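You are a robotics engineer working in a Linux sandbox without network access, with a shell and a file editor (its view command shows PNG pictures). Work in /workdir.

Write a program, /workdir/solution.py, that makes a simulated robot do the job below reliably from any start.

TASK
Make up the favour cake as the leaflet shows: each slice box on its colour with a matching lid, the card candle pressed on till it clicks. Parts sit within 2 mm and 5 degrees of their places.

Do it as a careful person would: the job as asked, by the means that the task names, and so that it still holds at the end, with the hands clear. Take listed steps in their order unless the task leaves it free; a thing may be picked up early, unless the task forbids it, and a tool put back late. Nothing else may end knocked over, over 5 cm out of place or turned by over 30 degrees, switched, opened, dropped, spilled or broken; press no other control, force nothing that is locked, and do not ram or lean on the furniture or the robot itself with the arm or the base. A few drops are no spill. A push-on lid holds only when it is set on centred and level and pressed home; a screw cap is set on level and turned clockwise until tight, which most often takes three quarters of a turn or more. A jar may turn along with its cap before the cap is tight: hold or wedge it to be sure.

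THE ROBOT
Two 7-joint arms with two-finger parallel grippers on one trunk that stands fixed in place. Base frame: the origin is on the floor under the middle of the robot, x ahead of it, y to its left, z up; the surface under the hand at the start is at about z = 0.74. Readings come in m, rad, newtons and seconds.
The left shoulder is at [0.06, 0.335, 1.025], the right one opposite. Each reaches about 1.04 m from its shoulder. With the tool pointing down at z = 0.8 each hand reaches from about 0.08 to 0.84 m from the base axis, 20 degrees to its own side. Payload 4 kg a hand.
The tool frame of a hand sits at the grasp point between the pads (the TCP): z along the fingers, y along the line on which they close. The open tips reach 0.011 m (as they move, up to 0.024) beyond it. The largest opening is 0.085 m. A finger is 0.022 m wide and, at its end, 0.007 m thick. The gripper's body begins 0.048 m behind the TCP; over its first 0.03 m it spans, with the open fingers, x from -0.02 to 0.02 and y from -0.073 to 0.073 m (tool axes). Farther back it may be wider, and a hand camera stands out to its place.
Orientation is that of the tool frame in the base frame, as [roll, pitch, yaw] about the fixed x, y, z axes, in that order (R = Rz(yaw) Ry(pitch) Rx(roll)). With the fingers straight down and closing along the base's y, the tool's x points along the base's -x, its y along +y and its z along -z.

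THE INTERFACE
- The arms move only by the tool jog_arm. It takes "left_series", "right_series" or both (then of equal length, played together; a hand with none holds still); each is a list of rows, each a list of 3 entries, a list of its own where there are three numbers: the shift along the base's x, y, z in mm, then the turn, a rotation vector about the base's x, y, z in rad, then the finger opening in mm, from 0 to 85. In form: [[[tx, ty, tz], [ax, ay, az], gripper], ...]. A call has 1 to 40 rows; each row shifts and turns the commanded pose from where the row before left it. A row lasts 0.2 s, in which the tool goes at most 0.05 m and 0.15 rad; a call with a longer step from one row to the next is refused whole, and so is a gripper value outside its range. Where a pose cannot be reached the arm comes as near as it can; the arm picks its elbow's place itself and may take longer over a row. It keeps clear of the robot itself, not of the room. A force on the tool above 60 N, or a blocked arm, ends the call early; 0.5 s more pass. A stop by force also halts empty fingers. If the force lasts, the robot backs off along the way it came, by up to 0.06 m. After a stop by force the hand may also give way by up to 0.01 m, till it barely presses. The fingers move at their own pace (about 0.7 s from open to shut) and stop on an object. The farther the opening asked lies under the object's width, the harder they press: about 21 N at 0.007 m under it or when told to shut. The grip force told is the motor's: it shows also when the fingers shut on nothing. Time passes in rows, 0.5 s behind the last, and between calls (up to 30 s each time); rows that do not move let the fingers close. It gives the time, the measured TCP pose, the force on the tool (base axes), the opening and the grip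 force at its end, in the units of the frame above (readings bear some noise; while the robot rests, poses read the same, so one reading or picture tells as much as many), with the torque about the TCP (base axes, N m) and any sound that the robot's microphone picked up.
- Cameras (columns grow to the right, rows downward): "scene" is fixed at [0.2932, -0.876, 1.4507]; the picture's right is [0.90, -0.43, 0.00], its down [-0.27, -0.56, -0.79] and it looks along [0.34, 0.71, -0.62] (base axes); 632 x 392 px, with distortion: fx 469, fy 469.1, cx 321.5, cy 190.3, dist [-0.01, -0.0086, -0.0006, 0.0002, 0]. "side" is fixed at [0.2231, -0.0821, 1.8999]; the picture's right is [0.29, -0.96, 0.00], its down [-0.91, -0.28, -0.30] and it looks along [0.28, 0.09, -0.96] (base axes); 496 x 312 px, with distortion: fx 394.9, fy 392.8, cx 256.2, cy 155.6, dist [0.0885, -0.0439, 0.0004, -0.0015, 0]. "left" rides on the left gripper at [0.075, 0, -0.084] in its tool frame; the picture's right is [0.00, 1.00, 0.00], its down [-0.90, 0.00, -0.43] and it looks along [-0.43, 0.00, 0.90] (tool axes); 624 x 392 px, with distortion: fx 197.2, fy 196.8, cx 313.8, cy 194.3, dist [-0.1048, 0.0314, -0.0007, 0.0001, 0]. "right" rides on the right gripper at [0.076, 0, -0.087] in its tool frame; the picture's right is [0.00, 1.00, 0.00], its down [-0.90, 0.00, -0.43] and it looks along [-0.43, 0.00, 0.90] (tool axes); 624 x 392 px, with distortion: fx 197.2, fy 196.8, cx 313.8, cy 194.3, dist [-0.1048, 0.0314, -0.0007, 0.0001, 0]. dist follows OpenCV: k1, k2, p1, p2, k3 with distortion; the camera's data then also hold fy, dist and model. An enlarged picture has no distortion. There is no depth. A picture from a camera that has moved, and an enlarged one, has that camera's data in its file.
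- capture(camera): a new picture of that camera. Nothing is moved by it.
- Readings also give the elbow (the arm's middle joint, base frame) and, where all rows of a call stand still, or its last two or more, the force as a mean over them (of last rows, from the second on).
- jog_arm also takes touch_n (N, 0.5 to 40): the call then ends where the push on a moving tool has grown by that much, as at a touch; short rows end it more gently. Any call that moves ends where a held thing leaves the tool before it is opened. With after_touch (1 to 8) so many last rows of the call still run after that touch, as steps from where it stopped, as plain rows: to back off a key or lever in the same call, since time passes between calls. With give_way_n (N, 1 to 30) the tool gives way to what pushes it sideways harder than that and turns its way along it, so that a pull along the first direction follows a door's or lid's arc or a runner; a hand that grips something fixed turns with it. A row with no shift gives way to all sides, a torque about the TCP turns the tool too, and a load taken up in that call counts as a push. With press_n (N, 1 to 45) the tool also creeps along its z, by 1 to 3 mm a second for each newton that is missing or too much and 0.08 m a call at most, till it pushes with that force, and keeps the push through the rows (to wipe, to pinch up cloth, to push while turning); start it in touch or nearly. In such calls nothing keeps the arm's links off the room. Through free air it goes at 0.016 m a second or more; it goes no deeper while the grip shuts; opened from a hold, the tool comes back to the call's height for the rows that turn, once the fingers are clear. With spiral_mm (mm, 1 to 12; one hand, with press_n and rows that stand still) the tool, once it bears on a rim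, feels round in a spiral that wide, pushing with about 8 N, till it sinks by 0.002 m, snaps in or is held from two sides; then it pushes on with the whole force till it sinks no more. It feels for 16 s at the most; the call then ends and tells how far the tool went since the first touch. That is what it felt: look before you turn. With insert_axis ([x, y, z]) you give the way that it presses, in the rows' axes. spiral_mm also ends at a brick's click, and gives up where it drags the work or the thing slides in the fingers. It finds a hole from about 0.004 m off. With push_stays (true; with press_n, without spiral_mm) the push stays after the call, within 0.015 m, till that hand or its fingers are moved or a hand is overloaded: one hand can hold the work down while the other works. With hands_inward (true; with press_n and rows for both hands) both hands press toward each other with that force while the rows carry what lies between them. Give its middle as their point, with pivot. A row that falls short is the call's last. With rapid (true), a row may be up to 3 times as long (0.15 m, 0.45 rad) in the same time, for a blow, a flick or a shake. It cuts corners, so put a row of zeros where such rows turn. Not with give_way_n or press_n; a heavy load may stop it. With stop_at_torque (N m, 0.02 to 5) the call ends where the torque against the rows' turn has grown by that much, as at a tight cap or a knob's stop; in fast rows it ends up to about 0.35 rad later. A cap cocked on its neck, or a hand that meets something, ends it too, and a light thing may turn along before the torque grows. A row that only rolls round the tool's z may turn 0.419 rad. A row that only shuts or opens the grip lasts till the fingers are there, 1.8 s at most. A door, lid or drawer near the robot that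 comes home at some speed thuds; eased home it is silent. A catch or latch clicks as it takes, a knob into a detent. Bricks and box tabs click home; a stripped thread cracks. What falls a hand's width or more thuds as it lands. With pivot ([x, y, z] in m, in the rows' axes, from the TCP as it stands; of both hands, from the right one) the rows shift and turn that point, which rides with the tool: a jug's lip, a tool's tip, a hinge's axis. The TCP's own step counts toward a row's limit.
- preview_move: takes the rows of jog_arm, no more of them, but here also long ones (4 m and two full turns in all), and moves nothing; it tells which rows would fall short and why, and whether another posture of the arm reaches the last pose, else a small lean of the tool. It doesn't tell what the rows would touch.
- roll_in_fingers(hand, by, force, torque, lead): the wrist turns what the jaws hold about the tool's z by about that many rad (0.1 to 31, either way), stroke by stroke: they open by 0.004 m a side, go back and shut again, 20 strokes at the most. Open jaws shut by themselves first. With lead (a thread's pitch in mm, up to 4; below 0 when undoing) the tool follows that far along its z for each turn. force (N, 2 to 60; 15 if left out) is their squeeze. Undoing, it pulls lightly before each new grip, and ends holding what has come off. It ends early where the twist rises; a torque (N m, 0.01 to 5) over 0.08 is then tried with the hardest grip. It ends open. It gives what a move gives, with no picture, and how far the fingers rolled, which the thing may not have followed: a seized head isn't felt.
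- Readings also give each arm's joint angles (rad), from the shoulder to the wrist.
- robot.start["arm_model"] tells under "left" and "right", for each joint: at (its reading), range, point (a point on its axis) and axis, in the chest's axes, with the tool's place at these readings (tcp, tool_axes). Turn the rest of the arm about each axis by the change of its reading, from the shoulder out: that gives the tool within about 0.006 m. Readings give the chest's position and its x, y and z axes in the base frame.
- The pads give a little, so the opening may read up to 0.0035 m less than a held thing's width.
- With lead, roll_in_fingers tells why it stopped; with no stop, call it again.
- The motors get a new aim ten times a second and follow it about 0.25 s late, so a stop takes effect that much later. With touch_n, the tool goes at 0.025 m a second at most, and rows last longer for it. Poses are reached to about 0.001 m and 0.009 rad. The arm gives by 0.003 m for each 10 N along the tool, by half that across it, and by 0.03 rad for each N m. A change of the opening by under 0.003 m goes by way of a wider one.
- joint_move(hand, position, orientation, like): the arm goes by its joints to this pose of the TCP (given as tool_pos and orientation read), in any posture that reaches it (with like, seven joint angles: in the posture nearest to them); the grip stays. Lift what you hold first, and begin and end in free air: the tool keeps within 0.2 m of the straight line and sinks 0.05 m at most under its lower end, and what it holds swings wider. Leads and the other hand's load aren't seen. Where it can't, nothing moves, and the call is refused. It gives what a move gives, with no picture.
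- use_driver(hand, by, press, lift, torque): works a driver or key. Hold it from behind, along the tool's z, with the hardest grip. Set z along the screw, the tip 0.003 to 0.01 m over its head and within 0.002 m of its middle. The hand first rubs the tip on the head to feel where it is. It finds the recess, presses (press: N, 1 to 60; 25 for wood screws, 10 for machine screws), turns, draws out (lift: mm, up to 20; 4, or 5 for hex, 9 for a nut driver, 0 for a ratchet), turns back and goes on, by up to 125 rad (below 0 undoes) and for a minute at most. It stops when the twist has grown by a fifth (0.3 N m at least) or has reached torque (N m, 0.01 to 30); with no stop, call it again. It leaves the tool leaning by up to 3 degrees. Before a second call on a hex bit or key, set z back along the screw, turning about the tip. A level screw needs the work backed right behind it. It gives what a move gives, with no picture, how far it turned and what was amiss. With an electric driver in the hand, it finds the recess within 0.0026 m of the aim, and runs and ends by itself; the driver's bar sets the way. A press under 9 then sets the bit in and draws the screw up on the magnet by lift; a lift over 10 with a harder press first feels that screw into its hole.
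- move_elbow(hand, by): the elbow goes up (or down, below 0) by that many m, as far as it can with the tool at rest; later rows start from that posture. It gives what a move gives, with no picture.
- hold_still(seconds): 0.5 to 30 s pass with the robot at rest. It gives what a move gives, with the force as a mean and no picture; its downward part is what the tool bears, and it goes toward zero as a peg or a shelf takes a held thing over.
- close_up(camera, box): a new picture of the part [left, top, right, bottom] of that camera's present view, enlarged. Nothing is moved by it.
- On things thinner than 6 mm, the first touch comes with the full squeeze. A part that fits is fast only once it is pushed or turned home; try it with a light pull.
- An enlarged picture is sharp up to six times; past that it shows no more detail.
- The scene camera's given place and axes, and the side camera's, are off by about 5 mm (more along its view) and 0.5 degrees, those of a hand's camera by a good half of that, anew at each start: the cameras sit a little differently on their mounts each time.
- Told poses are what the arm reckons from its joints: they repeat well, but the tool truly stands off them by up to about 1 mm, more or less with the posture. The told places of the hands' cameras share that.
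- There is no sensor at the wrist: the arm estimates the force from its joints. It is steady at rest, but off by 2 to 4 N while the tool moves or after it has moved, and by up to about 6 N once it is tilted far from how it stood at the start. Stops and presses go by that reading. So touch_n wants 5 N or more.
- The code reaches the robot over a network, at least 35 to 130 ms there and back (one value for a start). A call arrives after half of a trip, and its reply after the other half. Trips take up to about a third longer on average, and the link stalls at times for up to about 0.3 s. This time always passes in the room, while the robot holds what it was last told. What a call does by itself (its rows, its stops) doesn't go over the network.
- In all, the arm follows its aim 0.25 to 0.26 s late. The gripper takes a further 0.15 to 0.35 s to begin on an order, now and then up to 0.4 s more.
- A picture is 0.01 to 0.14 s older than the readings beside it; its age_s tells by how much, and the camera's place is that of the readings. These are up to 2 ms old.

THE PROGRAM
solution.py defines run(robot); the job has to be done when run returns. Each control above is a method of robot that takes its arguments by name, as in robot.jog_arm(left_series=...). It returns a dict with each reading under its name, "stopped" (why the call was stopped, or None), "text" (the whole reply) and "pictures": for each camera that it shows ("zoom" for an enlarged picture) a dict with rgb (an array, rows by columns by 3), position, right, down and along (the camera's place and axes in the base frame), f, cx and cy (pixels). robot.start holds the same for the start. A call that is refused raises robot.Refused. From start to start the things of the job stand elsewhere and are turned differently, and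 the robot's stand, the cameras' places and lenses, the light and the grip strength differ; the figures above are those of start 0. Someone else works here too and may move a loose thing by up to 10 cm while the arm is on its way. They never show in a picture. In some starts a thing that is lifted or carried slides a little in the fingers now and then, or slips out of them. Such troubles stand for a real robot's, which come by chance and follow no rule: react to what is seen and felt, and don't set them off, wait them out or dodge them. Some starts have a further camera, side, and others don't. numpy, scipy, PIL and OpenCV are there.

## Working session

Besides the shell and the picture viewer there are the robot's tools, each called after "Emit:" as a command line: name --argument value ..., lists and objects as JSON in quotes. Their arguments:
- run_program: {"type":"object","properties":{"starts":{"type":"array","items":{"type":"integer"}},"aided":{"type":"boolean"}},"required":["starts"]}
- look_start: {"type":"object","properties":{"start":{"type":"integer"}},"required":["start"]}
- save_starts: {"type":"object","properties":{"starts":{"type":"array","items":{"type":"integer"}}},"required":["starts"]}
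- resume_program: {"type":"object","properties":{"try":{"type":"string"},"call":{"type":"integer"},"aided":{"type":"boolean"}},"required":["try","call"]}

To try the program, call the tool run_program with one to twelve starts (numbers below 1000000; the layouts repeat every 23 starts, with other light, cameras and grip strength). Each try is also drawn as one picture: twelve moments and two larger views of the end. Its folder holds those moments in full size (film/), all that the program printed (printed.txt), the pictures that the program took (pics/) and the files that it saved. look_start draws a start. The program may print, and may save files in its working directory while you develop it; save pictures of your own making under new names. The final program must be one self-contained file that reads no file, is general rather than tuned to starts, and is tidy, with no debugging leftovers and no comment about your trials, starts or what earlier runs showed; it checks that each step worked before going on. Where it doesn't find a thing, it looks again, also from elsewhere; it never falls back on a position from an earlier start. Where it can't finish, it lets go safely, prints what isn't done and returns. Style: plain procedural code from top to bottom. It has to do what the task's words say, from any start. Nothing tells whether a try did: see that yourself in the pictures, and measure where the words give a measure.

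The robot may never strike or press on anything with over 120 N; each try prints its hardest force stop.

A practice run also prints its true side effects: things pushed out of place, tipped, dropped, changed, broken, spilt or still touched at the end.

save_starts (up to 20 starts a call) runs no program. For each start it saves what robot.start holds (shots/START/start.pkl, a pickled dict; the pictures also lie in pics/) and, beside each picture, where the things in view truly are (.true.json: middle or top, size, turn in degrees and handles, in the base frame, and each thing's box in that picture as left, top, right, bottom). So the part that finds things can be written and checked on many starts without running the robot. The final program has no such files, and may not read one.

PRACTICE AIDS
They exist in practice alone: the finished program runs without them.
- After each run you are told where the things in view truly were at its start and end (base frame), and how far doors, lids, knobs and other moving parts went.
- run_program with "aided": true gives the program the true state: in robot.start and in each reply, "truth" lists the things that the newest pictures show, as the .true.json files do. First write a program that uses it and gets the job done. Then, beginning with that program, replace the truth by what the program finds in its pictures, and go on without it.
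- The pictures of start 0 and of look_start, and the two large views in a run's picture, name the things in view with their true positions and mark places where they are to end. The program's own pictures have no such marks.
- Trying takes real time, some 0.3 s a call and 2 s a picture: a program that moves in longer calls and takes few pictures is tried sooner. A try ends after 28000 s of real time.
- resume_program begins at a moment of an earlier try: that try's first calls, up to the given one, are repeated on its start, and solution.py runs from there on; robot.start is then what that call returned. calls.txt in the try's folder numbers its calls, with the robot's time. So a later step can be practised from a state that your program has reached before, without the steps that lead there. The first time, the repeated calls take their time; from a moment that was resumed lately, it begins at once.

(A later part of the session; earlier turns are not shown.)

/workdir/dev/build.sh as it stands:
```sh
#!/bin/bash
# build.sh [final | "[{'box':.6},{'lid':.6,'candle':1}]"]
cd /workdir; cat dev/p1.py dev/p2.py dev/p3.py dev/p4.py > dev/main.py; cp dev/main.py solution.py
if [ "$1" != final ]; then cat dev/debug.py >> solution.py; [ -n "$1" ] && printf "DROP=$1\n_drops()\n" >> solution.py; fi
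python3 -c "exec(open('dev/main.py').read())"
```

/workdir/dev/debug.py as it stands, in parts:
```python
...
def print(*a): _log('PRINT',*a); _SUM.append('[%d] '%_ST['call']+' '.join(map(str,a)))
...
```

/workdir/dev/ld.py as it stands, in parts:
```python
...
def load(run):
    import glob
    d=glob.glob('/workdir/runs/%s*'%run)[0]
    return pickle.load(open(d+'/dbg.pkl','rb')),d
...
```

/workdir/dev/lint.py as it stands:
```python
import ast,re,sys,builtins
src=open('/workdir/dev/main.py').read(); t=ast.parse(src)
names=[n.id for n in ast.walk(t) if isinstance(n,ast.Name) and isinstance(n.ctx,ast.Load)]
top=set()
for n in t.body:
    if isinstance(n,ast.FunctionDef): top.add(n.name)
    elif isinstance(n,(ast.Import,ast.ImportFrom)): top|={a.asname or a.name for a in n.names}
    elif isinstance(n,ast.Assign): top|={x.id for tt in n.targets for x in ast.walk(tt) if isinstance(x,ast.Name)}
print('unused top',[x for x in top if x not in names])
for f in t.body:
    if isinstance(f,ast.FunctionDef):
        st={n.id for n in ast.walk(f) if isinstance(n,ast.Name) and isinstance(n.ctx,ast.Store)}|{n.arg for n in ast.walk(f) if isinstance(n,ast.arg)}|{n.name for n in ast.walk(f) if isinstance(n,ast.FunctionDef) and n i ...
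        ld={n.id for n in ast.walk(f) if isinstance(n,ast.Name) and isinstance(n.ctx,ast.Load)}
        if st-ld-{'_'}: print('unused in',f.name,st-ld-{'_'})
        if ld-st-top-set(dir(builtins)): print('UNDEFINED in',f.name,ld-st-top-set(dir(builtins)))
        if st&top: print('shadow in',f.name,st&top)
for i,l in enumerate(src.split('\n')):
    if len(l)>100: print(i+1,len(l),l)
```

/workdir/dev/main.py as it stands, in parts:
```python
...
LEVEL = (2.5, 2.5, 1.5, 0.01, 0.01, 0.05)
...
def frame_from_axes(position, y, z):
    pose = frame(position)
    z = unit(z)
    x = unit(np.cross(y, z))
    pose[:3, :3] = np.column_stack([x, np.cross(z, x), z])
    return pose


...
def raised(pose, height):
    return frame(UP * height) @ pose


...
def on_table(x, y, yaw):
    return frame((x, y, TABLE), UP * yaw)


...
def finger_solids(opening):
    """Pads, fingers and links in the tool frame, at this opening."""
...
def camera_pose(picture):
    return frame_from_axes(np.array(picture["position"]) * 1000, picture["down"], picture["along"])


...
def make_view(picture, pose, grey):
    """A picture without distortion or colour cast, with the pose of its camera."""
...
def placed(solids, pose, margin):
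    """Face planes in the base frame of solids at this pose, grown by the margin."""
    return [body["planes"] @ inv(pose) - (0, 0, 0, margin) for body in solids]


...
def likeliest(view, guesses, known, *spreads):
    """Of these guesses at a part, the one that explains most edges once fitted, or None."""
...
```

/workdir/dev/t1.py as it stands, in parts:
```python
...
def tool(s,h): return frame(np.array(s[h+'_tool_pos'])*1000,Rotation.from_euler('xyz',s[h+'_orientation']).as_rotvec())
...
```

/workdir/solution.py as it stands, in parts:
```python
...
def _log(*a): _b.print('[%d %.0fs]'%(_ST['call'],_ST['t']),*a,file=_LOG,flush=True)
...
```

```bash
cd /workdir; head -16 runs/028_start2010/log.txt | cut -c1-260; tail -16 solution.py | cut -c1-160
```

```text
[0 0s] PICK teal box left ([680.0, 340.0, 740.0], [0.0, 0.0, 150.0])
[1 281s]   . jog_arm left 8  [656.3, 353.7, 835.6] F [-1.8, -1.5, 0.5] w 0.0 18.3 q [1.225, -0.4, 1.108, -0.745] !! ['stopped in row 8 (left hand): the held thing left the tool; the commanded pose is now the measured one']
[2 282s]   . jog_arm left 3  [656.0, 354.0, 875.7] F [1.1, -2.1, -0.4] w 0.0 18.6 q [1.18, -0.377, 1.194, -0.764] 
[2 282s] PRINT setback: the teal box slipped out of the fingers
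[2 282s] FILL ('box', 2)
[3 284s]   . jog_arm left 6  [633.1, 277.9, 947.3] F [-0.6, -0.8, -1.1] w 0.0848 0.0 q [1.161, -0.312, 1.319, -0.799] 
[4 284s]   likeliest 18 teal box
[4 284s]   fit#0 box 1 ([674.6, 343.8, 740.4], [-3.1, 0.3, 151.0]) share 0.87 moved 0.0
[5 284s]   likeliest 18 teal box
[5 284s]   fit#1 box 1 ([678.2, 339.1, 743.5], [-0.4, 7.2, 151.1]) share 0.88 moved 0.0
[5 284s]   likeliest 6 teal box
[5 284s]   fit#2 box 1 ([673.5, 341.5, 740.4], [-0.1, 0.1, 151.2]) share 0.88 moved 0.0
[5 284s] FALLEN view 4 missing [] box ([673.5, 341.5, 740.4], [-0.1, 0.1, 151.2])
[5 284s] PLAN teal box ([673.5, 341.5, 740.4], [-0.1, 0.1, 151.2]) 0.37 left lean 0 to None
[5 284s] PICK teal box left ([673.5, 341.5, 740.4], [-0.1, 0.1, 151.2])
[6 299s]   . jog_arm left 7  [648.5, 355.4, 834.5] F [-0.2, -1.0, 0.6] w 0.0204 0.0 q [1.251, -0.386, 1.094, -0.757] 
_resume('gASVmSIAAAAAAAB9lCiMBnRoaW5nc5RdlCh9lCiMBGtpbmSUjAVib2FyZJSMBHBvc2WUjBZudW1weS5fY29yZS5tdWx0aWFycmF5lIwMX3JlY29uc3RydWN0lJOUjAVudW1weZSMB25kYXJyYXmUk5R
_nw=new_world
def new_world(robot):
    w=_nw(robot); note(w,robot.start); w['commanded']=dict(w['tool']); w['active']='left'; w['opening']['left']=0
    p=max((t for t in w['things'] if t['kind']=='box' and t['colour']=='teal'),key=lambda t:t['pose'][0,3])
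    p['pose']=on_table(680,340,np.radians(150)); _ST['p']=p
    return w
_fill=fill; _grip=grip
def fill(w,seat):
    p=_ST.pop('p',None)
    if p is None: return _fill(w,seat)
    g=inv(p['pose'])@raised(w['tool']['left'],-20)
    def once(w,part,hand,grasp):
        globals()['grip']=_grip; w.update(held=part,in_hand=inv(grasp),taken_from=part['pose'])
    globals()['grip']=once
    bring(w,p,seat,(0,'left',g,seat_poses(w,seat)[0],None))
```

```bash
cd /workdir && dev/build.sh; ls runs/026_start2010/pics; tail -4 runs/026_start2010/calls.txt; python3 - <<'E'
import json,glob
exec(open('dev/main.py').read())
mount=frame_from_axes((75,0,-84),(-.9,0,-.43),(-.43,0,.9))
fs=sorted(glob.glob('runs/026_start2010/pics/*_left.png'))[-3:]
for f in fs:
    j=json.load(open(f[:-3]+'json')); j['rgb']=cv2.imread(f)[:,:,::-1]
    v=make_view(j,camera_pose(j),1); tool=v['pose']@inv(mount); v['fingers']=placed(finger_solids(2.4),tool,2)
    s=likeliest(v,[{'kind':'box','pose':raised(on_table(680,340,np.radians(150)),h)} for h in range(0,54,6)],[],LEVEL)
    print(f,'tcp',tool[:3,3].round(),'box',s and s['pose'][:3,3].round(1))
ims=[cv2.resize(cv2.imread(f)[100:340,190:470],None,fx=2,fy=2,interpolation=cv2.INTER_CUBIC) for f in fs]
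cv2.imwrite('out/p026.png',np.hstack(ims))
E
```

```text
173_left.json
173_left.png
176_left.json
176_left.png
144 278.7 s jog_arm
145 278.8 s capture
146 280.2 s jog_arm
147 280.3 s capture
runs/026_start2010/pics/173_left.png tcp [656. 355. 809.] box [678.4 341.1 745.4]
runs/026_start2010/pics/176_left.png tcp [656. 355. 829.] box [678.1 340.5 764.6]
```

View /workdir/out/p026.png

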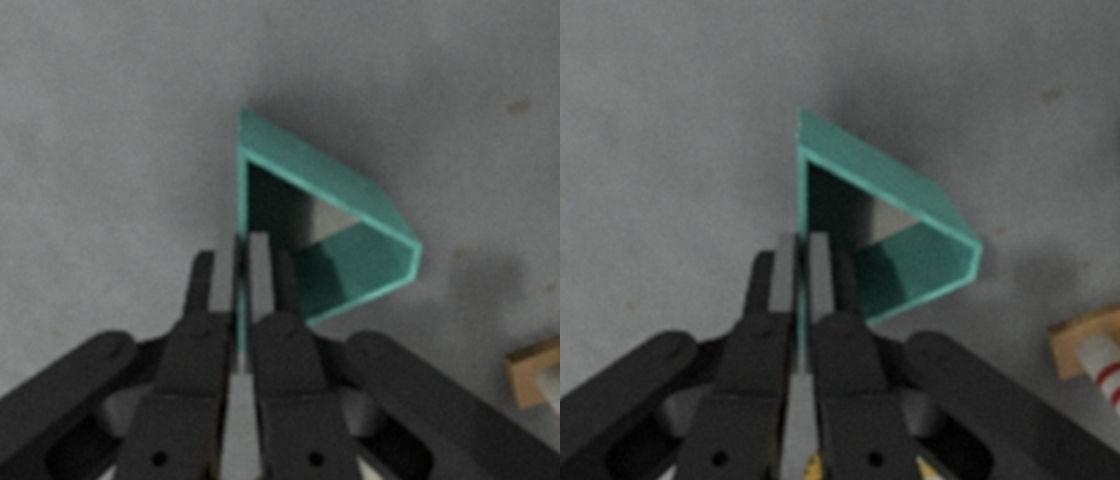

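```bash
cd /workdir && dev/build.sh && cat >> solution.py <<'E'
_grip=grip
def grip(w,part,hand,grasp):
    _ST['n']=_ST.get('n',0)+1
    dz={'box':17,'lid':6,'candle':14}[part['kind']]*(grasp[2,2]<-0.97)*(part['kind']!='lid' or _ST['n']%3==0)
    _log('SHALLOW',part['kind'],dz)
    _grip(w,part,hand,raised(grasp,dz)); w['in_hand']=inv(grasp)
E
```

```text
(no output)
```

Emit:
run_program --starts '[2010,2002,2013]' --aided true

```text
start 2010: the program ran to its end; ended at 631 s after 332 calls; force stops 0; side effects: none; picture: runs/029_start2010/film.png
truly, at the start (base frame, m): cake board middle [0.615, 0.08, 0.754], turned -90.0 degrees; pink slice box middle [0.656, 0.399, 0.762], turned 107.0 degrees; pink slice lid middle [0.897, -0.232, 0.754], turned 167.0 degrees; yellow slice box middle [0.68, 0.289, 0.762], turned -76.0 degrees; yellow slice lid middle [0.338, -0.121, 0.754], turned -105.0 degrees; teal slice box middle [0.543, 0.364, 0.762], turned -144.0 degrees; teal slice lid middle [0.679, -0.084, 0.754], turned -4.0 degrees; pink slice box middle [0.336, 0.222, 0.762], turned -159.0 degrees; pink slice lid middle [0.51, -0.116, 0.754], turned -70.0 degrees; yellow slice box middle [0.562, 0.517, 0.762], turned -26.0 degrees; yellow slice lid middle [0.408, 0.062, 0.754], turned 145.0 degrees; teal slice box middle [0.862, 0.374, 0.762], turned 79.0 degrees; teal slice lid middle [0.559, -0.256, 0.754], turned -60.0 degrees; card candle middle [0.753, 0.176, 0.8], turned -94.0 degrees; peg block middle [0.753, 0.176, 0.75], turned -94.0 degrees
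truly, at the end (base frame, m): cake board middle [0.616, 0.08, 0.754], turned -90.0 degrees; pink slice box middle [0.661, 0.081, 0.768], turned -90.0 degrees; pink slice lid middle [0.57, 0.08, 0.798], turned 90.0 degrees; yellow slice box middle [0.639, 0.119, 0.768], turned -30.0 degrees; yellow slice lid middle [0.639, 0.119, 0.798], turned -30.0 degrees; teal slice box middle [0.639, 0.041, 0.768], turned -150.0 degrees; teal slice lid middle [0.593, 0.118, 0.798], turned 31.0 degrees; pink slice box middle [0.571, 0.08, 0.768], turned 90.0 degrees; pink slice lid middle [0.662, 0.081, 0.798], turned -90.0 degrees; yellow slice box middle [0.594, 0.041, 0.768], turned 150.0 degrees; yellow slice lid middle [0.594, 0.041, 0.798], turned 150.0 degrees; teal slice box middle [0.593, 0.119, 0.768], turned 30.0 degrees; teal slice lid middle [0.639, 0.041, 0.798], turned -150.0 degrees; card candle middle [0.616, 0.08, 0.809], turned -94.0 degrees; brass button middle [0.503, 0.79, 0.746], turned -90.0 degrees; long divider middle [0.567, 0.815, 0.766], turned -90.0 degrees
[67] SLID pink box ([-0.4, -0.2, -15.5], [-0.1, 0.2, 0.1])
[84] SLID teal box ([0.1, -0.6, -15.7], [-0.3, 0.0, 0.1])
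[101] SLID yellow box ([-0.8, -0.6, -15.9], [-0.1, 0.1, -0.1])
[119] setback: the yellow box slipped out of the fingers
[129] SLID yellow box ([0.6, 0.9, -14.6], [0.0, -0.1, 0.1])
[160] SLID teal box ([-0.5, -0.1, -16.7], [0.0, 0.1, 0.1])
[177] SLID pink box ([0.6, 0.7, -14.9], [-0.2, -0.1, 0.3])
[230] setback: the yellow lid slipped out of the fingers
[240] setback: the yellow lid slipped out of the fingers
[321] SLID candle ([-1.5, -0.5, -16.6], [-0.4, -0.6, 0.0])
[332] the cake is made up
real 509 s cpu 104 s, 115 pictures

start 2002: the program ran to its end; ended at 518 s after 286 calls; force stops 0; side effects: none; picture: runs/029_start2002/film.png
truly, at the start (base frame, m): cake board middle [0.615, -0.02, 0.754], turned -90.0 degrees; pink slice box middle [0.393, -0.034, 0.762], turned -101.0 degrees; pink slice lid middle [0.815, -0.376, 0.754], turned 32.0 degrees; yellow slice box middle [0.433, 0.208, 0.762], turned -148.0 degrees; yellow slice lid middle [0.501, -0.214, 0.754], turned 10.0 degrees; teal slice box middle [0.649, 0.377, 0.762], turned 154.0 degrees; teal slice lid middle [0.615, -0.217, 0.754], turned 112.0 degrees; pink slice box middle [0.57, 0.176, 0.762], turned -137.0 degrees; pink slice lid middle [0.389, -0.3, 0.754], turned 71.0 degrees; yellow slice box middle [0.407, 0.348, 0.762], turned 83.0 degrees; yellow slice lid middle [0.729, -0.228, 0.754], turned 133.0 degrees; teal slice box middle [0.807, 0.288, 0.762], turned -167.0 degrees; teal slice lid middle [0.678, -0.363, 0.754], turned -167.0 degrees; card candle middle [0.755, -0.02, 0.8], turned -88.0 degrees
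truly, at the end (base frame, m): cake board middle [0.615, -0.02, 0.754], turned -90.0 degrees; pink slice box middle [0.57, -0.02, 0.768], turned 90.0 degrees; pink slice lid middle [0.571, -0.02, 0.798], turned 90.0 degrees; yellow slice box middle [0.637, 0.019, 0.768], turned -30.0 degrees; yellow slice lid middle [0.593, -0.059, 0.798], turned 150.0 degrees; teal slice box middle [0.638, -0.06, 0.768], turned -150.0 degrees; teal slice lid middle [0.638, -0.06, 0.798], turned -150.0 degrees; pink slice box middle [0.66, -0.02, 0.768], turned -90.0 degrees; pink slice lid middle [0.661, -0.02, 0.798], turned -89.0 degrees; yellow slice box middle [0.593, -0.059, 0.768], turned 150.0 degrees; yellow slice lid middle [0.637, 0.02, 0.798], turned -30.0 degrees; teal slice box middle [0.592, 0.019, 0.768], turned 30.0 degrees; teal slice lid middle [0.592, 0.019, 0.798], turned 31.0 degrees; card candle middle [0.615, -0.02, 0.809], turned -88.0 degrees; brass button middle [0.503, 0.69, 0.746], turned -90.0 degrees; long divider middle [0.567, 0.715, 0.766], turned -90.0 degrees
[69] SLID teal box ([-0.1, -0.5, -16.8], [-0.0, 0.2, 0.0])
[86] SLID pink box ([0.0, -0.3, -16.5], [-0.2, -0.0, -0.0])
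[103] SLID yellow box ([-0.4, 0.4, -16.7], [0.2, 0.1, -0.0])
[120] SLID yellow box ([0.0, 0.4, -16.1], [0.1, 0.1, -0.0])
[137] SLID pink box ([0.4, 0.8, -14.6], [0.1, -0.2, 0.3])
[154] SLID teal box ([-0.4, 0.1, -16.2], [0.2, 0.4, 0.2])
[258] SLID teal lid ([0.1, -0.3, -5.3], [0.0, -0.1, -0.2])
[275] SLID candle ([0.2, 0.3, -13.0], [0.2, 0.1, -0.0])
[286] the cake is made up
real 410 s cpu 62 s, 105 pictures

start 2013: the program ran to its end; ended at 493 s after 278 calls; force stops 0; side effects: none; picture: runs/029_start2013/film.png
truly, at the start (base frame, m): cake board middle [0.665, 0.03, 0.754], turned -90.0 degrees; pink slice box middle [0.497, -0.036, 0.762], turned -166.0 degrees; pink slice lid middle [0.76, -0.369, 0.754], turned 149.0 degrees; yellow slice box middle [0.761, 0.205, 0.762], turned 67.0 degrees; yellow slice lid middle [0.482, -0.195, 0.754], turned -88.0 degrees; teal slice box middle [0.625, 0.421, 0.762], turned -3.0 degrees; teal slice lid middle [0.642, -0.131, 0.754], turned 102.0 degrees; pink slice box middle [0.509, 0.207, 0.762], turned -140.0 degrees; pink slice lid middle [0.506, -0.33, 0.754], turned -86.0 degrees; yellow slice box middle [0.493, 0.379, 0.762], turned 115.0 degrees; yellow slice lid middle [0.778, -0.199, 0.754], turned -43.0 degrees; teal slice box middle [0.762, 0.344, 0.762], turned -27.0 degrees; teal slice lid middle [0.635, -0.242, 0.754], turned 119.0 degrees; card candle middle [0.825, 0.022, 0.8], turned -83.0 degrees; peg block middle [0.825, 0.022, 0.75], turned -83.0 degrees
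truly, at the end (base frame, m): cake board middle [0.666, 0.03, 0.754], turned -90.0 degrees; pink slice box middle [0.711, 0.03, 0.768], turned -90.0 degrees; pink slice lid middle [0.712, 0.03, 0.798], turned -90.0 degrees; yellow slice box middle [0.689, 0.07, 0.768], turned -30.0 degrees; yellow slice lid middle [0.689, 0.07, 0.798], turned -30.0 degrees; teal slice box middle [0.689, -0.009, 0.768], turned -150.0 degrees; teal slice lid middle [0.644, 0.07, 0.798], turned 30.0 degrees; pink slice box middle [0.621, 0.031, 0.768], turned 90.0 degrees; pink slice lid middle [0.622, 0.031, 0.798], turned 90.0 degrees; yellow slice box middle [0.644, -0.009, 0.768], turned 150.0 degrees; yellow slice lid middle [0.644, -0.009, 0.798], turned 150.0 degrees; teal slice box middle [0.643, 0.069, 0.768], turned 30.0 degrees; teal slice lid middle [0.689, -0.009, 0.798], turned -150.0 degrees; card candle middle [0.666, 0.03, 0.809], turned -38.0 degrees; brass button middle [0.553, 0.74, 0.746], turned -90.0 degrees; long divider middle [0.617, 0.765, 0.766], turned -90.0 degrees
[57] SLID pink box ([0.4, 0.4, -15.5], [0.1, -0.1, -0.3])
[74] SLID teal box ([0.1, -0.3, -15.0], [-0.2, 0.2, 0.1])
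[91] SLID yellow box ([-0.1, -0.1, -16.6], [0.0, 0.1, 0.0])
[108] SLID yellow box ([-0.1, 0.2, -16.0], [-0.0, 0.1, -0.1])
[125] SLID teal box ([-0.5, 0.8, -16.1], [-0.2, 0.4, -0.2])
[142] SLID pink box ([0.2, 1.2, -14.9], [-0.0, -0.1, 0.1])
[249] SLID pink lid ([-0.2, -0.6, -5.1], [0.0, -0.0, 0.3])
[278] the cake is made up
real 383 s cpu 54 s, 96 pictures
```

```bash
cd /workdir && dev/build.sh final && python3 dev/lint.py; diff dev/final_024.py solution.py; cp solution.py dev/final_030.py; md5sum solution.py
```

```text
unused top ['run']
UNDEFINED in attempt {'trouble'}
1323a1324
>     """Grip and lift the part, and see whether it hangs lower than it was gripped."""
1325c1326
<     straight(world, hand, raised(world["tool"][hand], 20), 5.0)
---
>     straight(world, hand, raised(world["tool"][hand], 36), 6.0)
1327a1329,1333
>     view = look(world, hand, corners_of([part], 20))
>     guesses = [dict(part, pose=raised(part["pose"], -slide)) for slide in range(0, 30, 6)]
>     seen = likeliest(view, guesses, besides(world, part), LEVEL)
>     if seen and part["pose"][2, 3] - seen["pose"][2, 3] > 5:
>         world["in_hand"] = inv(world["tool"][hand]) @ seen["pose"]
e4dc6771764d04b28a5d428d3a1c3b48  solution.py
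```

Emit:
run_program --starts '[3013,3014,3015,3016,3017,3018,3019,3020,3021,3022,3023,3024]' --aided false

```text
start 3013: the program ran to its end; ended at 506 s after 283 calls; force stops 0; side effects: none; picture: runs/030_start3013/film.png
truly, at the start (base frame, m): cake board middle [0.615, -0.02, 0.754], turned -90.0 degrees; pink slice box middle [0.544, 0.192, 0.762], turned -35.0 degrees; pink slice lid middle [0.765, -0.107, 0.754], turned -96.0 degrees; yellow slice box middle [0.751, 0.163, 0.762], turned -110.0 degrees; yellow slice lid middle [0.668, -0.356, 0.754], turned 92.0 degrees; teal slice box middle [0.623, 0.343, 0.762], turned -102.0 degrees; teal slice lid middle [0.551, -0.256, 0.754], turned -83.0 degrees; pink slice box middle [0.42, 0.0, 0.762], turned -86.0 degrees; pink slice lid middle [0.355, -0.375, 0.754], turned 95.0 degrees; yellow slice box middle [0.4, 0.31, 0.762], turned -112.0 degrees; yellow slice lid middle [0.712, -0.253, 0.754], turned 30.0 degrees; teal slice box middle [0.75, 0.309, 0.762], turned -79.0 degrees; teal slice lid middle [0.82, -0.403, 0.754], turned 129.0 degrees; card candle middle [0.756, 0.072, 0.8], turned -73.0 degrees; peg block middle [0.756, 0.072, 0.75], turned -73.0 degrees
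truly, at the end (base frame, m): cake board middle [0.615, -0.02, 0.754], turned -90.0 degrees; pink slice box middle [0.571, -0.02, 0.768], turned 90.0 degrees; pink slice lid middle [0.661, -0.019, 0.798], turned -90.0 degrees; yellow slice box middle [0.593, -0.059, 0.768], turned 150.0 degrees; yellow slice lid middle [0.593, -0.059, 0.798], turned 150.0 degrees; teal slice box middle [0.638, -0.059, 0.768], turned -150.0 degrees; teal slice lid middle [0.639, -0.058, 0.798], turned -150.0 degrees; pink slice box middle [0.661, -0.019, 0.768], turned -90.0 degrees; pink slice lid middle [0.571, -0.02, 0.798], turned 90.0 degrees; yellow slice box middle [0.638, 0.02, 0.768], turned -30.0 degrees; yellow slice lid middle [0.638, 0.02, 0.798], turned -30.0 degrees; teal slice box middle [0.593, 0.02, 0.768], turned 30.0 degrees; teal slice lid middle [0.593, 0.019, 0.798], turned 30.0 degrees; card candle middle [0.615, -0.02, 0.809], turned -74.0 degrees; long divider middle [0.567, 0.715, 0.766], turned -90.0 degrees; long divider middle [0.603, 0.715, 0.766], turned -90.0 degrees
the cake is made up

start 3014: the program ran to its end; ended at 527 s after 289 calls; force stops 0; side effects: none; picture: runs/030_start3014/film.png
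truly, at the start (base frame, m): cake board middle [0.615, -0.02, 0.754], turned -90.0 degrees; pink slice box middle [0.393, -0.034, 0.762], turned -101.0 degrees; pink slice lid middle [0.815, -0.376, 0.754], turned 32.0 degrees; yellow slice box middle [0.433, 0.208, 0.762], turned -148.0 degrees; yellow slice lid middle [0.501, -0.214, 0.754], turned 10.0 degrees; teal slice box middle [0.649, 0.377, 0.762], turned 154.0 degrees; teal slice lid middle [0.615, -0.216, 0.754], turned 112.0 degrees; pink slice box middle [0.57, 0.177, 0.762], turned -137.0 degrees; pink slice lid middle [0.389, -0.3, 0.754], turned 71.0 degrees; yellow slice box middle [0.407, 0.349, 0.762], turned 83.0 degrees; yellow slice lid middle [0.729, -0.228, 0.754], turned 133.0 degrees; teal slice box middle [0.807, 0.289, 0.762], turned -167.0 degrees; teal slice lid middle [0.678, -0.363, 0.754], turned -167.0 degrees; card candle middle [0.755, -0.02, 0.8], turned -88.0 degrees; peg block middle [0.755, -0.02, 0.75], turned -88.0 degrees
truly, at the end (base frame, m): cake board middle [0.615, -0.02, 0.754], turned -90.0 degrees; pink slice box middle [0.57, -0.02, 0.768], turned 90.0 degrees; pink slice lid middle [0.57, -0.02, 0.798], turned 89.0 degrees; yellow slice box middle [0.637, 0.019, 0.768], turned -30.0 degrees; yellow slice lid middle [0.593, -0.059, 0.798], turned 150.0 degrees; teal slice box middle [0.637, -0.058, 0.768], turned -150.0 degrees; teal slice lid middle [0.637, -0.059, 0.798], turned -150.0 degrees; pink slice box middle [0.66, -0.019, 0.768], turned -90.0 degrees; pink slice lid middle [0.66, -0.02, 0.798], turned -89.0 degrees; yellow slice box middle [0.593, -0.059, 0.768], turned 150.0 degrees; yellow slice lid middle [0.637, 0.018, 0.798], turned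 -31.0 degrees; teal slice box middle [0.593, 0.019, 0.768], turned 31.0 degrees; teal slice lid middle [0.593, 0.019, 0.798], turned 31.0 degrees; card candle middle [0.615, -0.02, 0.809], turned -89.0 degrees; brass button middle [0.503, 0.69, 0.746], turned -90.0 degrees; long divider middle [0.567, 0.715, 0.766], turned -90.0 degrees
the cake is made up

start 3015: the program ran to its end; ended at 529 s after 289 calls; force stops 0; side effects: none; picture: runs/030_start3015/film.png
truly, at the start (base frame, m): cake board middle [0.606, -0.036, 0.754], turned -89.0 degrees; pink slice box middle [0.52, 0.148, 0.762], turned 62.0 degrees; pink slice lid middle [0.796, -0.403, 0.754], turned 90.0 degrees; yellow slice box middle [0.646, 0.145, 0.762], turned -153.0 degrees; yellow slice lid middle [0.414, -0.075, 0.754], turned 87.0 degrees; teal slice box middle [0.628, 0.278, 0.762], turned 70.0 degrees; teal slice lid middle [0.556, -0.267, 0.754], turned 95.0 degrees; pink slice box middle [0.39, 0.037, 0.762], turned -108.0 degrees; pink slice lid middle [0.576, -0.379, 0.754], turned 160.0 degrees; yellow slice box middle [0.49, 0.293, 0.762], turned -128.0 degrees; yellow slice lid middle [0.654, -0.273, 0.754], turned 33.0 degrees; teal slice box middle [0.772, 0.311, 0.762], turned 154.0 degrees; teal slice lid middle [0.791, -0.287, 0.754], turned -18.0 degrees; card candle middle [0.733, 0.151, 0.8], turned -88.0 degrees; peg block middle [0.733, 0.151, 0.75], turned -88.0 degrees; leaflet middle [0.898, 0.017, 0.873], turned -90.0 degrees
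truly, at the end (base frame, m): cake board middle [0.606, -0.036, 0.754], turned -89.0 degrees; pink slice box middle [0.652, -0.035, 0.768], turned -89.0 degrees; pink slice lid middle [0.562, -0.037, 0.798], turned 91.0 degrees; yellow slice box middle [0.585, -0.076, 0.768], turned 151.0 degrees; yellow slice lid middle [0.585, -0.075, 0.798], turned 152.0 degrees; teal slice box middle [0.631, -0.075, 0.768], turned -149.0 degrees; teal slice lid middle [0.632, -0.075, 0.798], turned -149.0 degrees; pink slice box middle [0.562, -0.037, 0.768], turned 91.0 degrees; pink slice lid middle [0.652, -0.036, 0.798], turned -89.0 degrees; yellow slice box middle [0.628, 0.003, 0.768], turned -29.0 degrees; yellow slice lid middle [0.629, 0.003, 0.798], turned -29.0 degrees; teal slice box middle [0.584, 0.003, 0.768], turned 31.0 degrees; teal slice lid middle [0.584, 0.003, 0.798], turned 31.0 degrees; card candle middle [0.606, -0.036, 0.809], turned -86.0 degrees; brass button middle [0.503, 0.69, 0.746], turned -90.0 degrees; long divider middle [0.567, 0.715, 0.766], turned -90.0 degrees
the cake is made up

start 3016: the program ran to its end; ended at 505 s after 289 calls; force stops 0; side effects: none; picture: runs/030_start3016/film.png
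truly, at the start (base frame, m): cake board middle [0.601, 0.032, 0.754], turned -91.0 degrees; pink slice box middle [0.511, 0.29, 0.762], turned -80.0 degrees; pink slice lid middle [0.724, -0.137, 0.754], turned 145.0 degrees; yellow slice box middle [0.743, 0.364, 0.762], turned 3.0 degrees; yellow slice lid middle [0.395, -0.105, 0.754], turned -133.0 degrees; teal slice box middle [0.642, 0.42, 0.762], turned -82.0 degrees; teal slice lid middle [0.681, -0.378, 0.754], turned 7.0 degrees; pink slice box middle [0.65, 0.24, 0.762], turned -91.0 degrees; pink slice lid middle [0.393, -0.368, 0.754], turned 149.0 degrees; yellow slice box middle [0.384, 0.032, 0.762], turned -110.0 degrees; yellow slice lid middle [0.508, -0.174, 0.754], turned -98.0 degrees; teal slice box middle [0.503, 0.428, 0.762], turned 48.0 degrees; teal slice lid middle [0.609, -0.183, 0.754], turned -72.0 degrees; card candle middle [0.749, 0.12, 0.8], turned -90.0 degrees; peg block middle [0.749, 0.12, 0.75], turned -90.0 degrees
truly, at the end (base frame, m): cake board middle [0.601, 0.032, 0.754], turned -91.0 degrees; pink slice box middle [0.557, 0.033, 0.768], turned 89.0 degrees; pink slice lid middle [0.647, 0.031, 0.798], turned -91.0 degrees; yellow slice box middle [0.625, 0.07, 0.768], turned -31.0 degrees; yellow slice lid middle [0.579, -0.006, 0.798], turned 149.0 degrees; teal slice box middle [0.623, -0.008, 0.768], turned -151.0 degrees; teal slice lid middle [0.581, 0.072, 0.798], turned 29.0 degrees; pink slice box middle [0.647, 0.031, 0.768], turned -91.0 degrees; pink slice lid middle [0.557, 0.032, 0.798], turned 89.0 degrees; yellow slice box middle [0.579, -0.006, 0.768], turned 149.0 degrees; yellow slice lid middle [0.625, 0.071, 0.798], turned -31.0 degrees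; teal slice box middle [0.58, 0.071, 0.768], turned 29.0 degrees; teal slice lid middle [0.623, -0.008, 0.798], turned -152.0 degrees; card candle middle [0.601, 0.032, 0.809], turned -91.0 degrees; brass button middle [0.503, 0.74, 0.746], turned -90.0 degrees; long divider middle [0.567, 0.765, 0.766], turned -90.0 degrees
the cake is made up

start 3017: the program ran to its end; ended at 539 s after 296 calls; force stops 0; side effects: none; picture: runs/030_start3017/film.png
truly, at the start (base frame, m): cake board middle [0.665, -0.07, 0.754], turned -90.0 degrees; pink slice box middle [0.499, 0.148, 0.762], turned 162.0 degrees; pink slice lid middle [0.847, -0.349, 0.754], turned -83.0 degrees; yellow slice box middle [0.424, -0.029, 0.762], turned -56.0 degrees; yellow slice lid middle [0.484, -0.238, 0.754], turned -100.0 degrees; teal slice box middle [0.782, 0.118, 0.762], turned -174.0 degrees; teal slice lid middle [0.652, -0.29, 0.754], turned -128.0 degrees; pink slice box middle [0.642, 0.143, 0.762], turned 111.0 degrees; pink slice lid middle [0.515, -0.47, 0.754], turned -64.0 degrees; yellow slice box middle [0.54, 0.333, 0.762], turned -102.0 degrees; yellow slice lid middle [0.77, -0.238, 0.754], turned 174.0 degrees; teal slice box middle [0.674, 0.328, 0.762], turned 113.0 degrees; teal slice lid middle [0.716, -0.515, 0.754], turned -159.0 degrees; card candle middle [0.812, 0.007, 0.8], turned -90.0 degrees
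truly, at the end (base frame, m): cake board middle [0.665, -0.07, 0.754], turned -90.0 degrees; pink slice box middle [0.711, -0.07, 0.768], turned -90.0 degrees; pink slice lid middle [0.62, -0.071, 0.798], turned 90.0 degrees; yellow slice box middle [0.688, -0.031, 0.768], turned -30.0 degrees; yellow slice lid middle [0.689, -0.031, 0.798], turned -30.0 degrees; teal slice box middle [0.689, -0.109, 0.768], turned -150.0 degrees; teal slice lid middle [0.689, -0.109, 0.798], turned -150.0 degrees; pink slice box middle [0.62, -0.071, 0.768], turned 90.0 degrees; pink slice lid middle [0.712, -0.07, 0.798], turned -90.0 degrees; yellow slice box middle [0.643, -0.109, 0.768], turned 150.0 degrees; yellow slice lid middle [0.644, -0.109, 0.798], turned 150.0 degrees; teal slice box middle [0.643, -0.032, 0.768], turned 30.0 degrees; teal slice lid middle [0.644, -0.031, 0.798], turned 30.0 degrees; card candle middle [0.665, -0.07, 0.809], turned -60.0 degrees; brass button middle [0.553, 0.64, 0.746], turned -90.0 degrees; long divider middle [0.617, 0.665, 0.766], turned -90.0 degrees
the cake is made up

start 3018: the program ran to its end; ended at 560 s after 300 calls; force stops 0; side effects: none; picture: runs/030_start3018/film.png
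truly, at the start (base frame, m): cake board middle [0.599, -0.051, 0.754], turned -91.0 degrees; pink slice box middle [0.326, 0.001, 0.762], turned -110.0 degrees; pink slice lid middle [0.817, -0.446, 0.754], turned -168.0 degrees; yellow slice box middle [0.822, 0.156, 0.762], turned -10.0 degrees; yellow slice lid middle [0.451, -0.257, 0.754], turned 176.0 degrees; teal slice box middle [0.569, 0.289, 0.762], turned 164.0 degrees; teal slice lid middle [0.462, -0.417, 0.754], turned 40.0 degrees; pink slice box middle [0.567, 0.128, 0.762], turned 98.0 degrees; pink slice lid middle [0.609, -0.433, 0.754], turned -90.0 degrees; yellow slice box middle [0.451, 0.279, 0.762], turned 62.0 degrees; yellow slice lid middle [0.693, -0.297, 0.754], turned -141.0 degrees; teal slice box middle [0.748, 0.274, 0.762], turned -152.0 degrees; teal slice lid middle [0.581, -0.315, 0.754], turned -81.0 degrees; card candle middle [0.704, 0.102, 0.8], turned -70.0 degrees; peg block middle [0.704, 0.102, 0.75], turned -70.0 degrees; leaflet middle [0.891, -0.116, 0.873], turned -90.0 degrees
truly, at the end (base frame, m): cake board middle [0.599, -0.051, 0.754], turned -91.0 degrees; pink slice box middle [0.554, -0.049, 0.768], turned 89.0 degrees; pink slice lid middle [0.554, -0.049, 0.798], turned 89.0 degrees; yellow slice box middle [0.576, -0.089, 0.768], turned 149.0 degrees; yellow slice lid middle [0.577, -0.089, 0.798], turned 149.0 degrees; teal slice box middle [0.578, -0.011, 0.768], turned 29.0 degrees; teal slice lid middle [0.578, -0.011, 0.798], turned 29.0 degrees; pink slice box middle [0.644, -0.052, 0.768], turned -92.0 degrees; pink slice lid middle [0.644, -0.052, 0.798], turned -92.0 degrees; yellow slice box middle [0.623, -0.012, 0.768], turned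 -31.0 degrees; yellow slice lid middle [0.623, -0.012, 0.798], turned -32.0 degrees; teal slice box middle [0.621, -0.091, 0.768], turned -151.0 degrees; teal slice lid middle [0.621, -0.091, 0.798], turned -151.0 degrees; card candle middle [0.599, -0.051, 0.809], turned -71.0 degrees; brass button middle [0.503, 0.64, 0.746], turned -90.0 degrees; long divider middle [0.567, 0.665, 0.766], turned -90.0 degrees
the cake is made up

start 3019: the program ran to its end; ended at 620 s after 344 calls; force stops 0; side effects: none; picture: runs/030_start3019/film.png
truly, at the start (base frame, m): cake board middle [0.664, -0.034, 0.754], turned -91.0 degrees; pink slice box middle [0.513, 0.144, 0.762], turned -2.0 degrees; pink slice lid middle [0.865, -0.337, 0.754], turned 1.0 degrees; yellow slice box middle [0.513, -0.032, 0.762], turned -94.0 degrees; yellow slice lid middle [0.575, -0.267, 0.754], turned -35.0 degrees; teal slice box middle [0.786, 0.191, 0.762], turned -89.0 degrees; teal slice lid middle [0.671, -0.214, 0.754], turned 91.0 degrees; pink slice box middle [0.683, 0.267, 0.762], turned -111.0 degrees; pink slice lid middle [0.48, -0.39, 0.754], turned 155.0 degrees; yellow slice box middle [0.67, 0.141, 0.762], turned -152.0 degrees; yellow slice lid middle [0.749, -0.222, 0.754], turned -96.0 degrees; teal slice box middle [0.934, 0.31, 0.762], turned 10.0 degrees; teal slice lid middle [0.694, -0.337, 0.754], turned -165.0 degrees; card candle middle [0.808, 0.087, 0.8], turned -87.0 degrees; peg block middle [0.808, 0.087, 0.75], turned -87.0 degrees
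truly, at the end (base frame, m): cake board middle [0.667, -0.035, 0.754], turned -91.0 degrees; pink slice box middle [0.622, -0.035, 0.768], turned 88.0 degrees; pink slice lid middle [0.623, -0.035, 0.798], turned 89.0 degrees; yellow slice box middle [0.691, 0.003, 0.768], turned -32.0 degrees; yellow slice lid middle [0.692, 0.003, 0.798], turned -32.0 degrees; teal slice box middle [0.69, -0.075, 0.768], turned -151.0 degrees; teal slice lid middle [0.647, 0.004, 0.798], turned 29.0 degrees; pink slice box middle [0.713, -0.036, 0.768], turned -91.0 degrees; pink slice lid middle [0.713, -0.036, 0.798], turned -91.0 degrees; yellow slice box middle [0.644, -0.074, 0.768], turned 149.0 degrees; yellow slice lid middle [0.645, -0.074, 0.798], turned 149.0 degrees; teal slice box middle [0.646, 0.004, 0.768], turned 29.0 degrees; teal slice lid middle [0.69, -0.075, 0.798], turned -151.0 degrees; card candle middle [0.667, -0.035, 0.809], turned -88.0 degrees; brass button middle [0.553, 0.69, 0.746], turned -90.0 degrees; long divider middle [0.617, 0.715, 0.766], turned -90.0 degrees
setback: the pink box slipped out of the fingers
setback: the pink box does not go in
the cake is made up

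start 3020: the program ran to its end; ended at 506 s after 273 calls; force stops 0; side effects: none; picture: runs/030_start3020/film.png
truly, at the start (base frame, m): cake board middle [0.666, 0.039, 0.754], turned -90.0 degrees; pink slice box middle [0.788, 0.447, 0.762], turned 70.0 degrees; pink slice lid middle [0.771, -0.193, 0.754], turned -179.0 degrees; yellow slice box middle [0.49, 0.153, 0.762], turned 52.0 degrees; yellow slice lid middle [0.639, -0.122, 0.754], turned -91.0 degrees; teal slice box middle [0.647, 0.486, 0.762], turned 80.0 degrees; teal slice lid middle [0.649, -0.3, 0.754], turned 142.0 degrees; pink slice box middle [0.517, 0.515, 0.762], turned 176.0 degrees; pink slice lid middle [0.51, -0.324, 0.754], turned -167.0 degrees; yellow slice box middle [0.467, 0.335, 0.762], turned 102.0 degrees; yellow slice lid middle [0.408, -0.113, 0.754], turned -147.0 degrees; teal slice box middle [0.788, 0.303, 0.762], turned -18.0 degrees; teal slice lid middle [0.468, 0.027, 0.754], turned 178.0 degrees; card candle middle [0.811, 0.175, 0.8], turned -106.0 degrees
truly, at the end (base frame, m): cake board middle [0.667, 0.039, 0.754], turned -90.0 degrees; pink slice box middle [0.622, 0.039, 0.768], turned 90.0 degrees; pink slice lid middle [0.622, 0.039, 0.798], turned 90.0 degrees; yellow slice box middle [0.69, 0.078, 0.768], turned -30.0 degrees; yellow slice lid middle [0.645, 0.0, 0.798], turned 150.0 degrees; teal slice box middle [0.69, -0.001, 0.768], turned -150.0 degrees; teal slice lid middle [0.645, 0.077, 0.798], turned 30.0 degrees; pink slice box middle [0.712, 0.038, 0.768], turned -90.0 degrees; pink slice lid middle [0.713, 0.038, 0.798], turned -90.0 degrees; yellow slice box middle [0.645, 0.0, 0.768], turned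 150.0 degrees; yellow slice lid middle [0.689, 0.078, 0.798], turned -30.0 degrees; teal slice box middle [0.645, 0.077, 0.768], turned 30.0 degrees; teal slice lid middle [0.689, -0.001, 0.798], turned -150.0 degrees; card candle middle [0.667, 0.039, 0.809], turned -106.0 degrees; brass button middle [0.553, 0.79, 0.746], turned -90.0 degrees; long divider middle [0.617, 0.815, 0.766], turned -90.0 degrees
the cake is made up

start 3021: the program ran to its end; ended at 544 s after 291 calls; force stops 0; side effects: none; picture: runs/030_start3021/film.png
truly, at the start (base frame, m): cake board middle [0.615, 0.08, 0.754], turned -90.0 degrees; pink slice box middle [0.362, 0.064, 0.762], turned -115.0 degrees; pink slice lid middle [0.798, -0.306, 0.754], turned -134.0 degrees; yellow slice box middle [0.627, 0.393, 0.762], turned -61.0 degrees; yellow slice lid middle [0.509, -0.207, 0.754], turned 103.0 degrees; teal slice box middle [0.836, 0.362, 0.762], turned 54.0 degrees; teal slice lid middle [0.444, -0.07, 0.754], turned -126.0 degrees; pink slice box middle [0.701, 0.246, 0.762], turned -37.0 degrees; pink slice lid middle [0.473, -0.365, 0.754], turned -34.0 degrees; yellow slice box middle [0.448, 0.469, 0.762], turned -105.0 degrees; yellow slice lid middle [0.708, -0.161, 0.754], turned 4.0 degrees; teal slice box middle [0.563, 0.269, 0.762], turned 72.0 degrees; teal slice lid middle [0.608, -0.131, 0.754], turned -78.0 degrees; card candle middle [0.769, 0.147, 0.8], turned -66.0 degrees; brass button middle [0.503, 0.79, 0.746], turned -90.0 degrees; long divider middle [0.567, 0.815, 0.766], turned -90.0 degrees
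truly, at the end (base frame, m): cake board middle [0.615, 0.08, 0.754], turned -90.0 degrees; pink slice box middle [0.571, 0.079, 0.768], turned 90.0 degrees; pink slice lid middle [0.571, 0.079, 0.798], turned 90.0 degrees; yellow slice box middle [0.638, 0.118, 0.768], turned -30.0 degrees; yellow slice lid middle [0.639, 0.118, 0.798], turned -30.0 degrees; teal slice box middle [0.593, 0.119, 0.768], turned 30.0 degrees; teal slice lid middle [0.593, 0.119, 0.798], turned 30.0 degrees; pink slice box middle [0.66, 0.079, 0.768], turned -90.0 degrees; pink slice lid middle [0.661, 0.08, 0.798], turned -90.0 degrees; yellow slice box middle [0.593, 0.041, 0.768], turned 150.0 degrees; yellow slice lid middle [0.593, 0.041, 0.798], turned 150.0 degrees; teal slice box middle [0.638, 0.04, 0.768], turned -150.0 degrees; teal slice lid middle [0.638, 0.041, 0.798], turned -150.0 degrees; card candle middle [0.615, 0.08, 0.809], turned -66.0 degrees; brass button middle [0.503, 0.79, 0.746], turned -90.0 degrees; long divider middle [0.567, 0.815, 0.766], turned -90.0 degrees
the cake is made up

start 3022: the program ran to its end; ended at 605 s after 312 calls; force stops 0; side effects: none; picture: runs/030_start3022/film.png
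truly, at the start (base frame, m): cake board middle [0.615, 0.08, 0.754], turned -90.0 degrees; pink slice box middle [0.656, 0.399, 0.762], turned 107.0 degrees; pink slice lid middle [0.897, -0.232, 0.754], turned 167.0 degrees; yellow slice box middle [0.68, 0.288, 0.762], turned -76.0 degrees; yellow slice lid middle [0.338, -0.121, 0.754], turned -105.0 degrees; teal slice box middle [0.543, 0.363, 0.762], turned -144.0 degrees; teal slice lid middle [0.679, -0.085, 0.754], turned -4.0 degrees; pink slice box middle [0.336, 0.222, 0.762], turned -159.0 degrees; pink slice lid middle [0.51, -0.116, 0.754], turned -70.0 degrees; yellow slice box middle [0.563, 0.517, 0.762], turned -26.0 degrees; yellow slice lid middle [0.408, 0.062, 0.754], turned 145.0 degrees; teal slice box middle [0.862, 0.374, 0.762], turned 79.0 degrees; teal slice lid middle [0.559, -0.256, 0.754], turned -60.0 degrees; card candle middle [0.753, 0.176, 0.8], turned -94.0 degrees
truly, at the end (base frame, m): cake board middle [0.615, 0.08, 0.754], turned -90.0 degrees; pink slice box middle [0.661, 0.08, 0.768], turned -90.0 degrees; pink slice lid middle [0.57, 0.081, 0.798], turned 90.0 degrees; yellow slice box middle [0.638, 0.119, 0.768], turned -31.0 degrees; yellow slice lid middle [0.639, 0.119, 0.798], turned -31.0 degrees; teal slice box middle [0.638, 0.041, 0.768], turned -150.0 degrees; teal slice lid middle [0.594, 0.119, 0.798], turned 30.0 degrees; pink slice box middle [0.57, 0.081, 0.768], turned 90.0 degrees; pink slice lid middle [0.661, 0.08, 0.798], turned -90.0 degrees; yellow slice box middle [0.593, 0.041, 0.768], turned 150.0 degrees; yellow slice lid middle [0.594, 0.041, 0.798], turned 150.0 degrees; teal slice box middle [0.593, 0.119, 0.768], turned 30.0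 degrees; teal slice lid middle [0.638, 0.041, 0.798], turned -150.0 degrees; card candle middle [0.615, 0.08, 0.809], turned -94.0 degrees; long divider middle [0.567, 0.815, 0.766], turned -90.0 degrees; long divider middle [0.603, 0.815, 0.766], turned -90.0 degrees
setback: the pink lid slipped out of the fingers
the cake is made up

start 3023: the program ran to its end; ended at 566 s after 304 calls; force stops 0; side effects: none; picture: runs/030_start3023/film.png
truly, at the start (base frame, m): cake board middle [0.615, 0.03, 0.754], turned -90.0 degrees; pink slice box middle [0.335, 0.304, 0.762], turned -33.0 degrees; pink slice lid middle [0.453, -0.355, 0.754], turned -87.0 degrees; yellow slice box middle [0.728, 0.259, 0.762], turned -64.0 degrees; yellow slice lid middle [0.621, -0.202, 0.754], turned 148.0 degrees; teal slice box middle [0.503, 0.355, 0.762], turned -72.0 degrees; teal slice lid middle [0.482, -0.211, 0.754], turned -49.0 degrees; pink slice box middle [0.566, 0.187, 0.762], turned -172.0 degrees; pink slice lid middle [0.729, -0.256, 0.754], turned -1.0 degrees; yellow slice box middle [0.44, 0.049, 0.762], turned -60.0 degrees; yellow slice lid middle [0.739, -0.148, 0.754], turned 27.0 degrees; teal slice box middle [0.797, 0.401, 0.762], turned 156.0 degrees; teal slice lid middle [0.726, -0.342, 0.754], turned 90.0 degrees; card candle middle [0.752, 0.072, 0.8], turned -89.0 degrees; peg block middle [0.752, 0.072, 0.75], turned -89.0 degrees
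truly, at the end (base frame, m): cake board middle [0.616, 0.03, 0.754], turned -90.0 degrees; pink slice box middle [0.571, 0.03, 0.768], turned 90.0 degrees; pink slice lid middle [0.662, 0.029, 0.798], turned -90.0 degrees; yellow slice box middle [0.594, -0.009, 0.768], turned 150.0 degrees; yellow slice lid middle [0.639, 0.068, 0.798], turned -30.0 degrees; teal slice box middle [0.639, -0.009, 0.768], turned -150.0 degrees; teal slice lid middle [0.594, 0.069, 0.798], turned 30.0 degrees; pink slice box middle [0.662, 0.03, 0.768], turned -90.0 degrees; pink slice lid middle [0.572, 0.03, 0.798], turned 90.0 degrees; yellow slice box middle [0.638, 0.068, 0.768], turned -30.0 degrees; yellow slice lid middle [0.594, -0.009, 0.798], turned 150.0 degrees; teal slice box middle [0.594, 0.069, 0.768], turned 30.0 degrees; teal slice lid middle [0.64, -0.01, 0.798], turned -150.0 degrees; card candle middle [0.616, 0.03, 0.809], turned -89.0 degrees; long divider middle [0.567, 0.765, 0.766], turned -90.0 degrees; long divider middle [0.603, 0.765, 0.766], turned -90.0 degrees
setback: the pink box slipped out of the fingers
the cake is made up

start 3024: the program ran to its end; ended at 573 s after 292 calls; force stops 0; side effects: none; picture: runs/030_start3024/film.png
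truly, at the start (base frame, m): cake board middle [0.655, -0.068, 0.754], turned -89.0 degrees; pink slice box middle [0.476, -0.039, 0.762], turned 63.0 degrees; pink slice lid middle [0.727, -0.466, 0.754], turned -161.0 degrees; yellow slice box middle [0.625, 0.264, 0.762], turned -116.0 degrees; yellow slice lid middle [0.45, -0.235, 0.754], turned -36.0 degrees; teal slice box middle [0.407, 0.151, 0.762], turned -104.0 degrees; teal slice lid middle [0.618, -0.359, 0.754], turned -161.0 degrees; pink slice box middle [0.669, 0.146, 0.762], turned 79.0 degrees; pink slice lid middle [0.856, -0.399, 0.754], turned -31.0 degrees; yellow slice box middle [0.527, 0.143, 0.762], turned -158.0 degrees; yellow slice lid middle [0.741, -0.275, 0.754], turned -35.0 degrees; teal slice box middle [0.762, 0.308, 0.762], turned 75.0 degrees; teal slice lid middle [0.479, -0.349, 0.754], turned -76.0 degrees; card candle middle [0.792, 0.102, 0.8], turned -119.0 degrees
truly, at the end (base frame, m): cake board middle [0.655, -0.068, 0.754], turned -89.0 degrees; pink slice box middle [0.7, -0.067, 0.768], turned -89.0 degrees; pink slice lid middle [0.7, -0.067, 0.798], turned -89.0 degrees; yellow slice box middle [0.634, -0.108, 0.768], turned 151.0 degrees; yellow slice lid middle [0.677, -0.029, 0.798], turned -29.0 degrees; teal slice box middle [0.678, -0.107, 0.768], turned -149.0 degrees; teal slice lid middle [0.679, -0.107, 0.798], turned -148.0 degrees; pink slice box middle [0.61, -0.069, 0.768], turned 92.0 degrees; pink slice lid middle [0.61, -0.069, 0.798], turned 91.0 degrees; yellow slice box middle [0.677, -0.029, 0.768], turned -29.0 degrees; yellow slice lid middle [0.634, -0.108, 0.798], turned 151.0 degrees; teal slice box middle [0.632, -0.03,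 0.768], turned 31.0 degrees; teal slice lid middle [0.632, -0.029, 0.798], turned 31.0 degrees; card candle middle [0.655, -0.068, 0.809], turned -118.0 degrees; brass button middle [0.553, 0.64, 0.746], turned -90.0 degrees; long divider middle [0.617, 0.665, 0.766], turned -90.0 degrees
setback: the pink box slipped out of the fingers
the cake is made up
```

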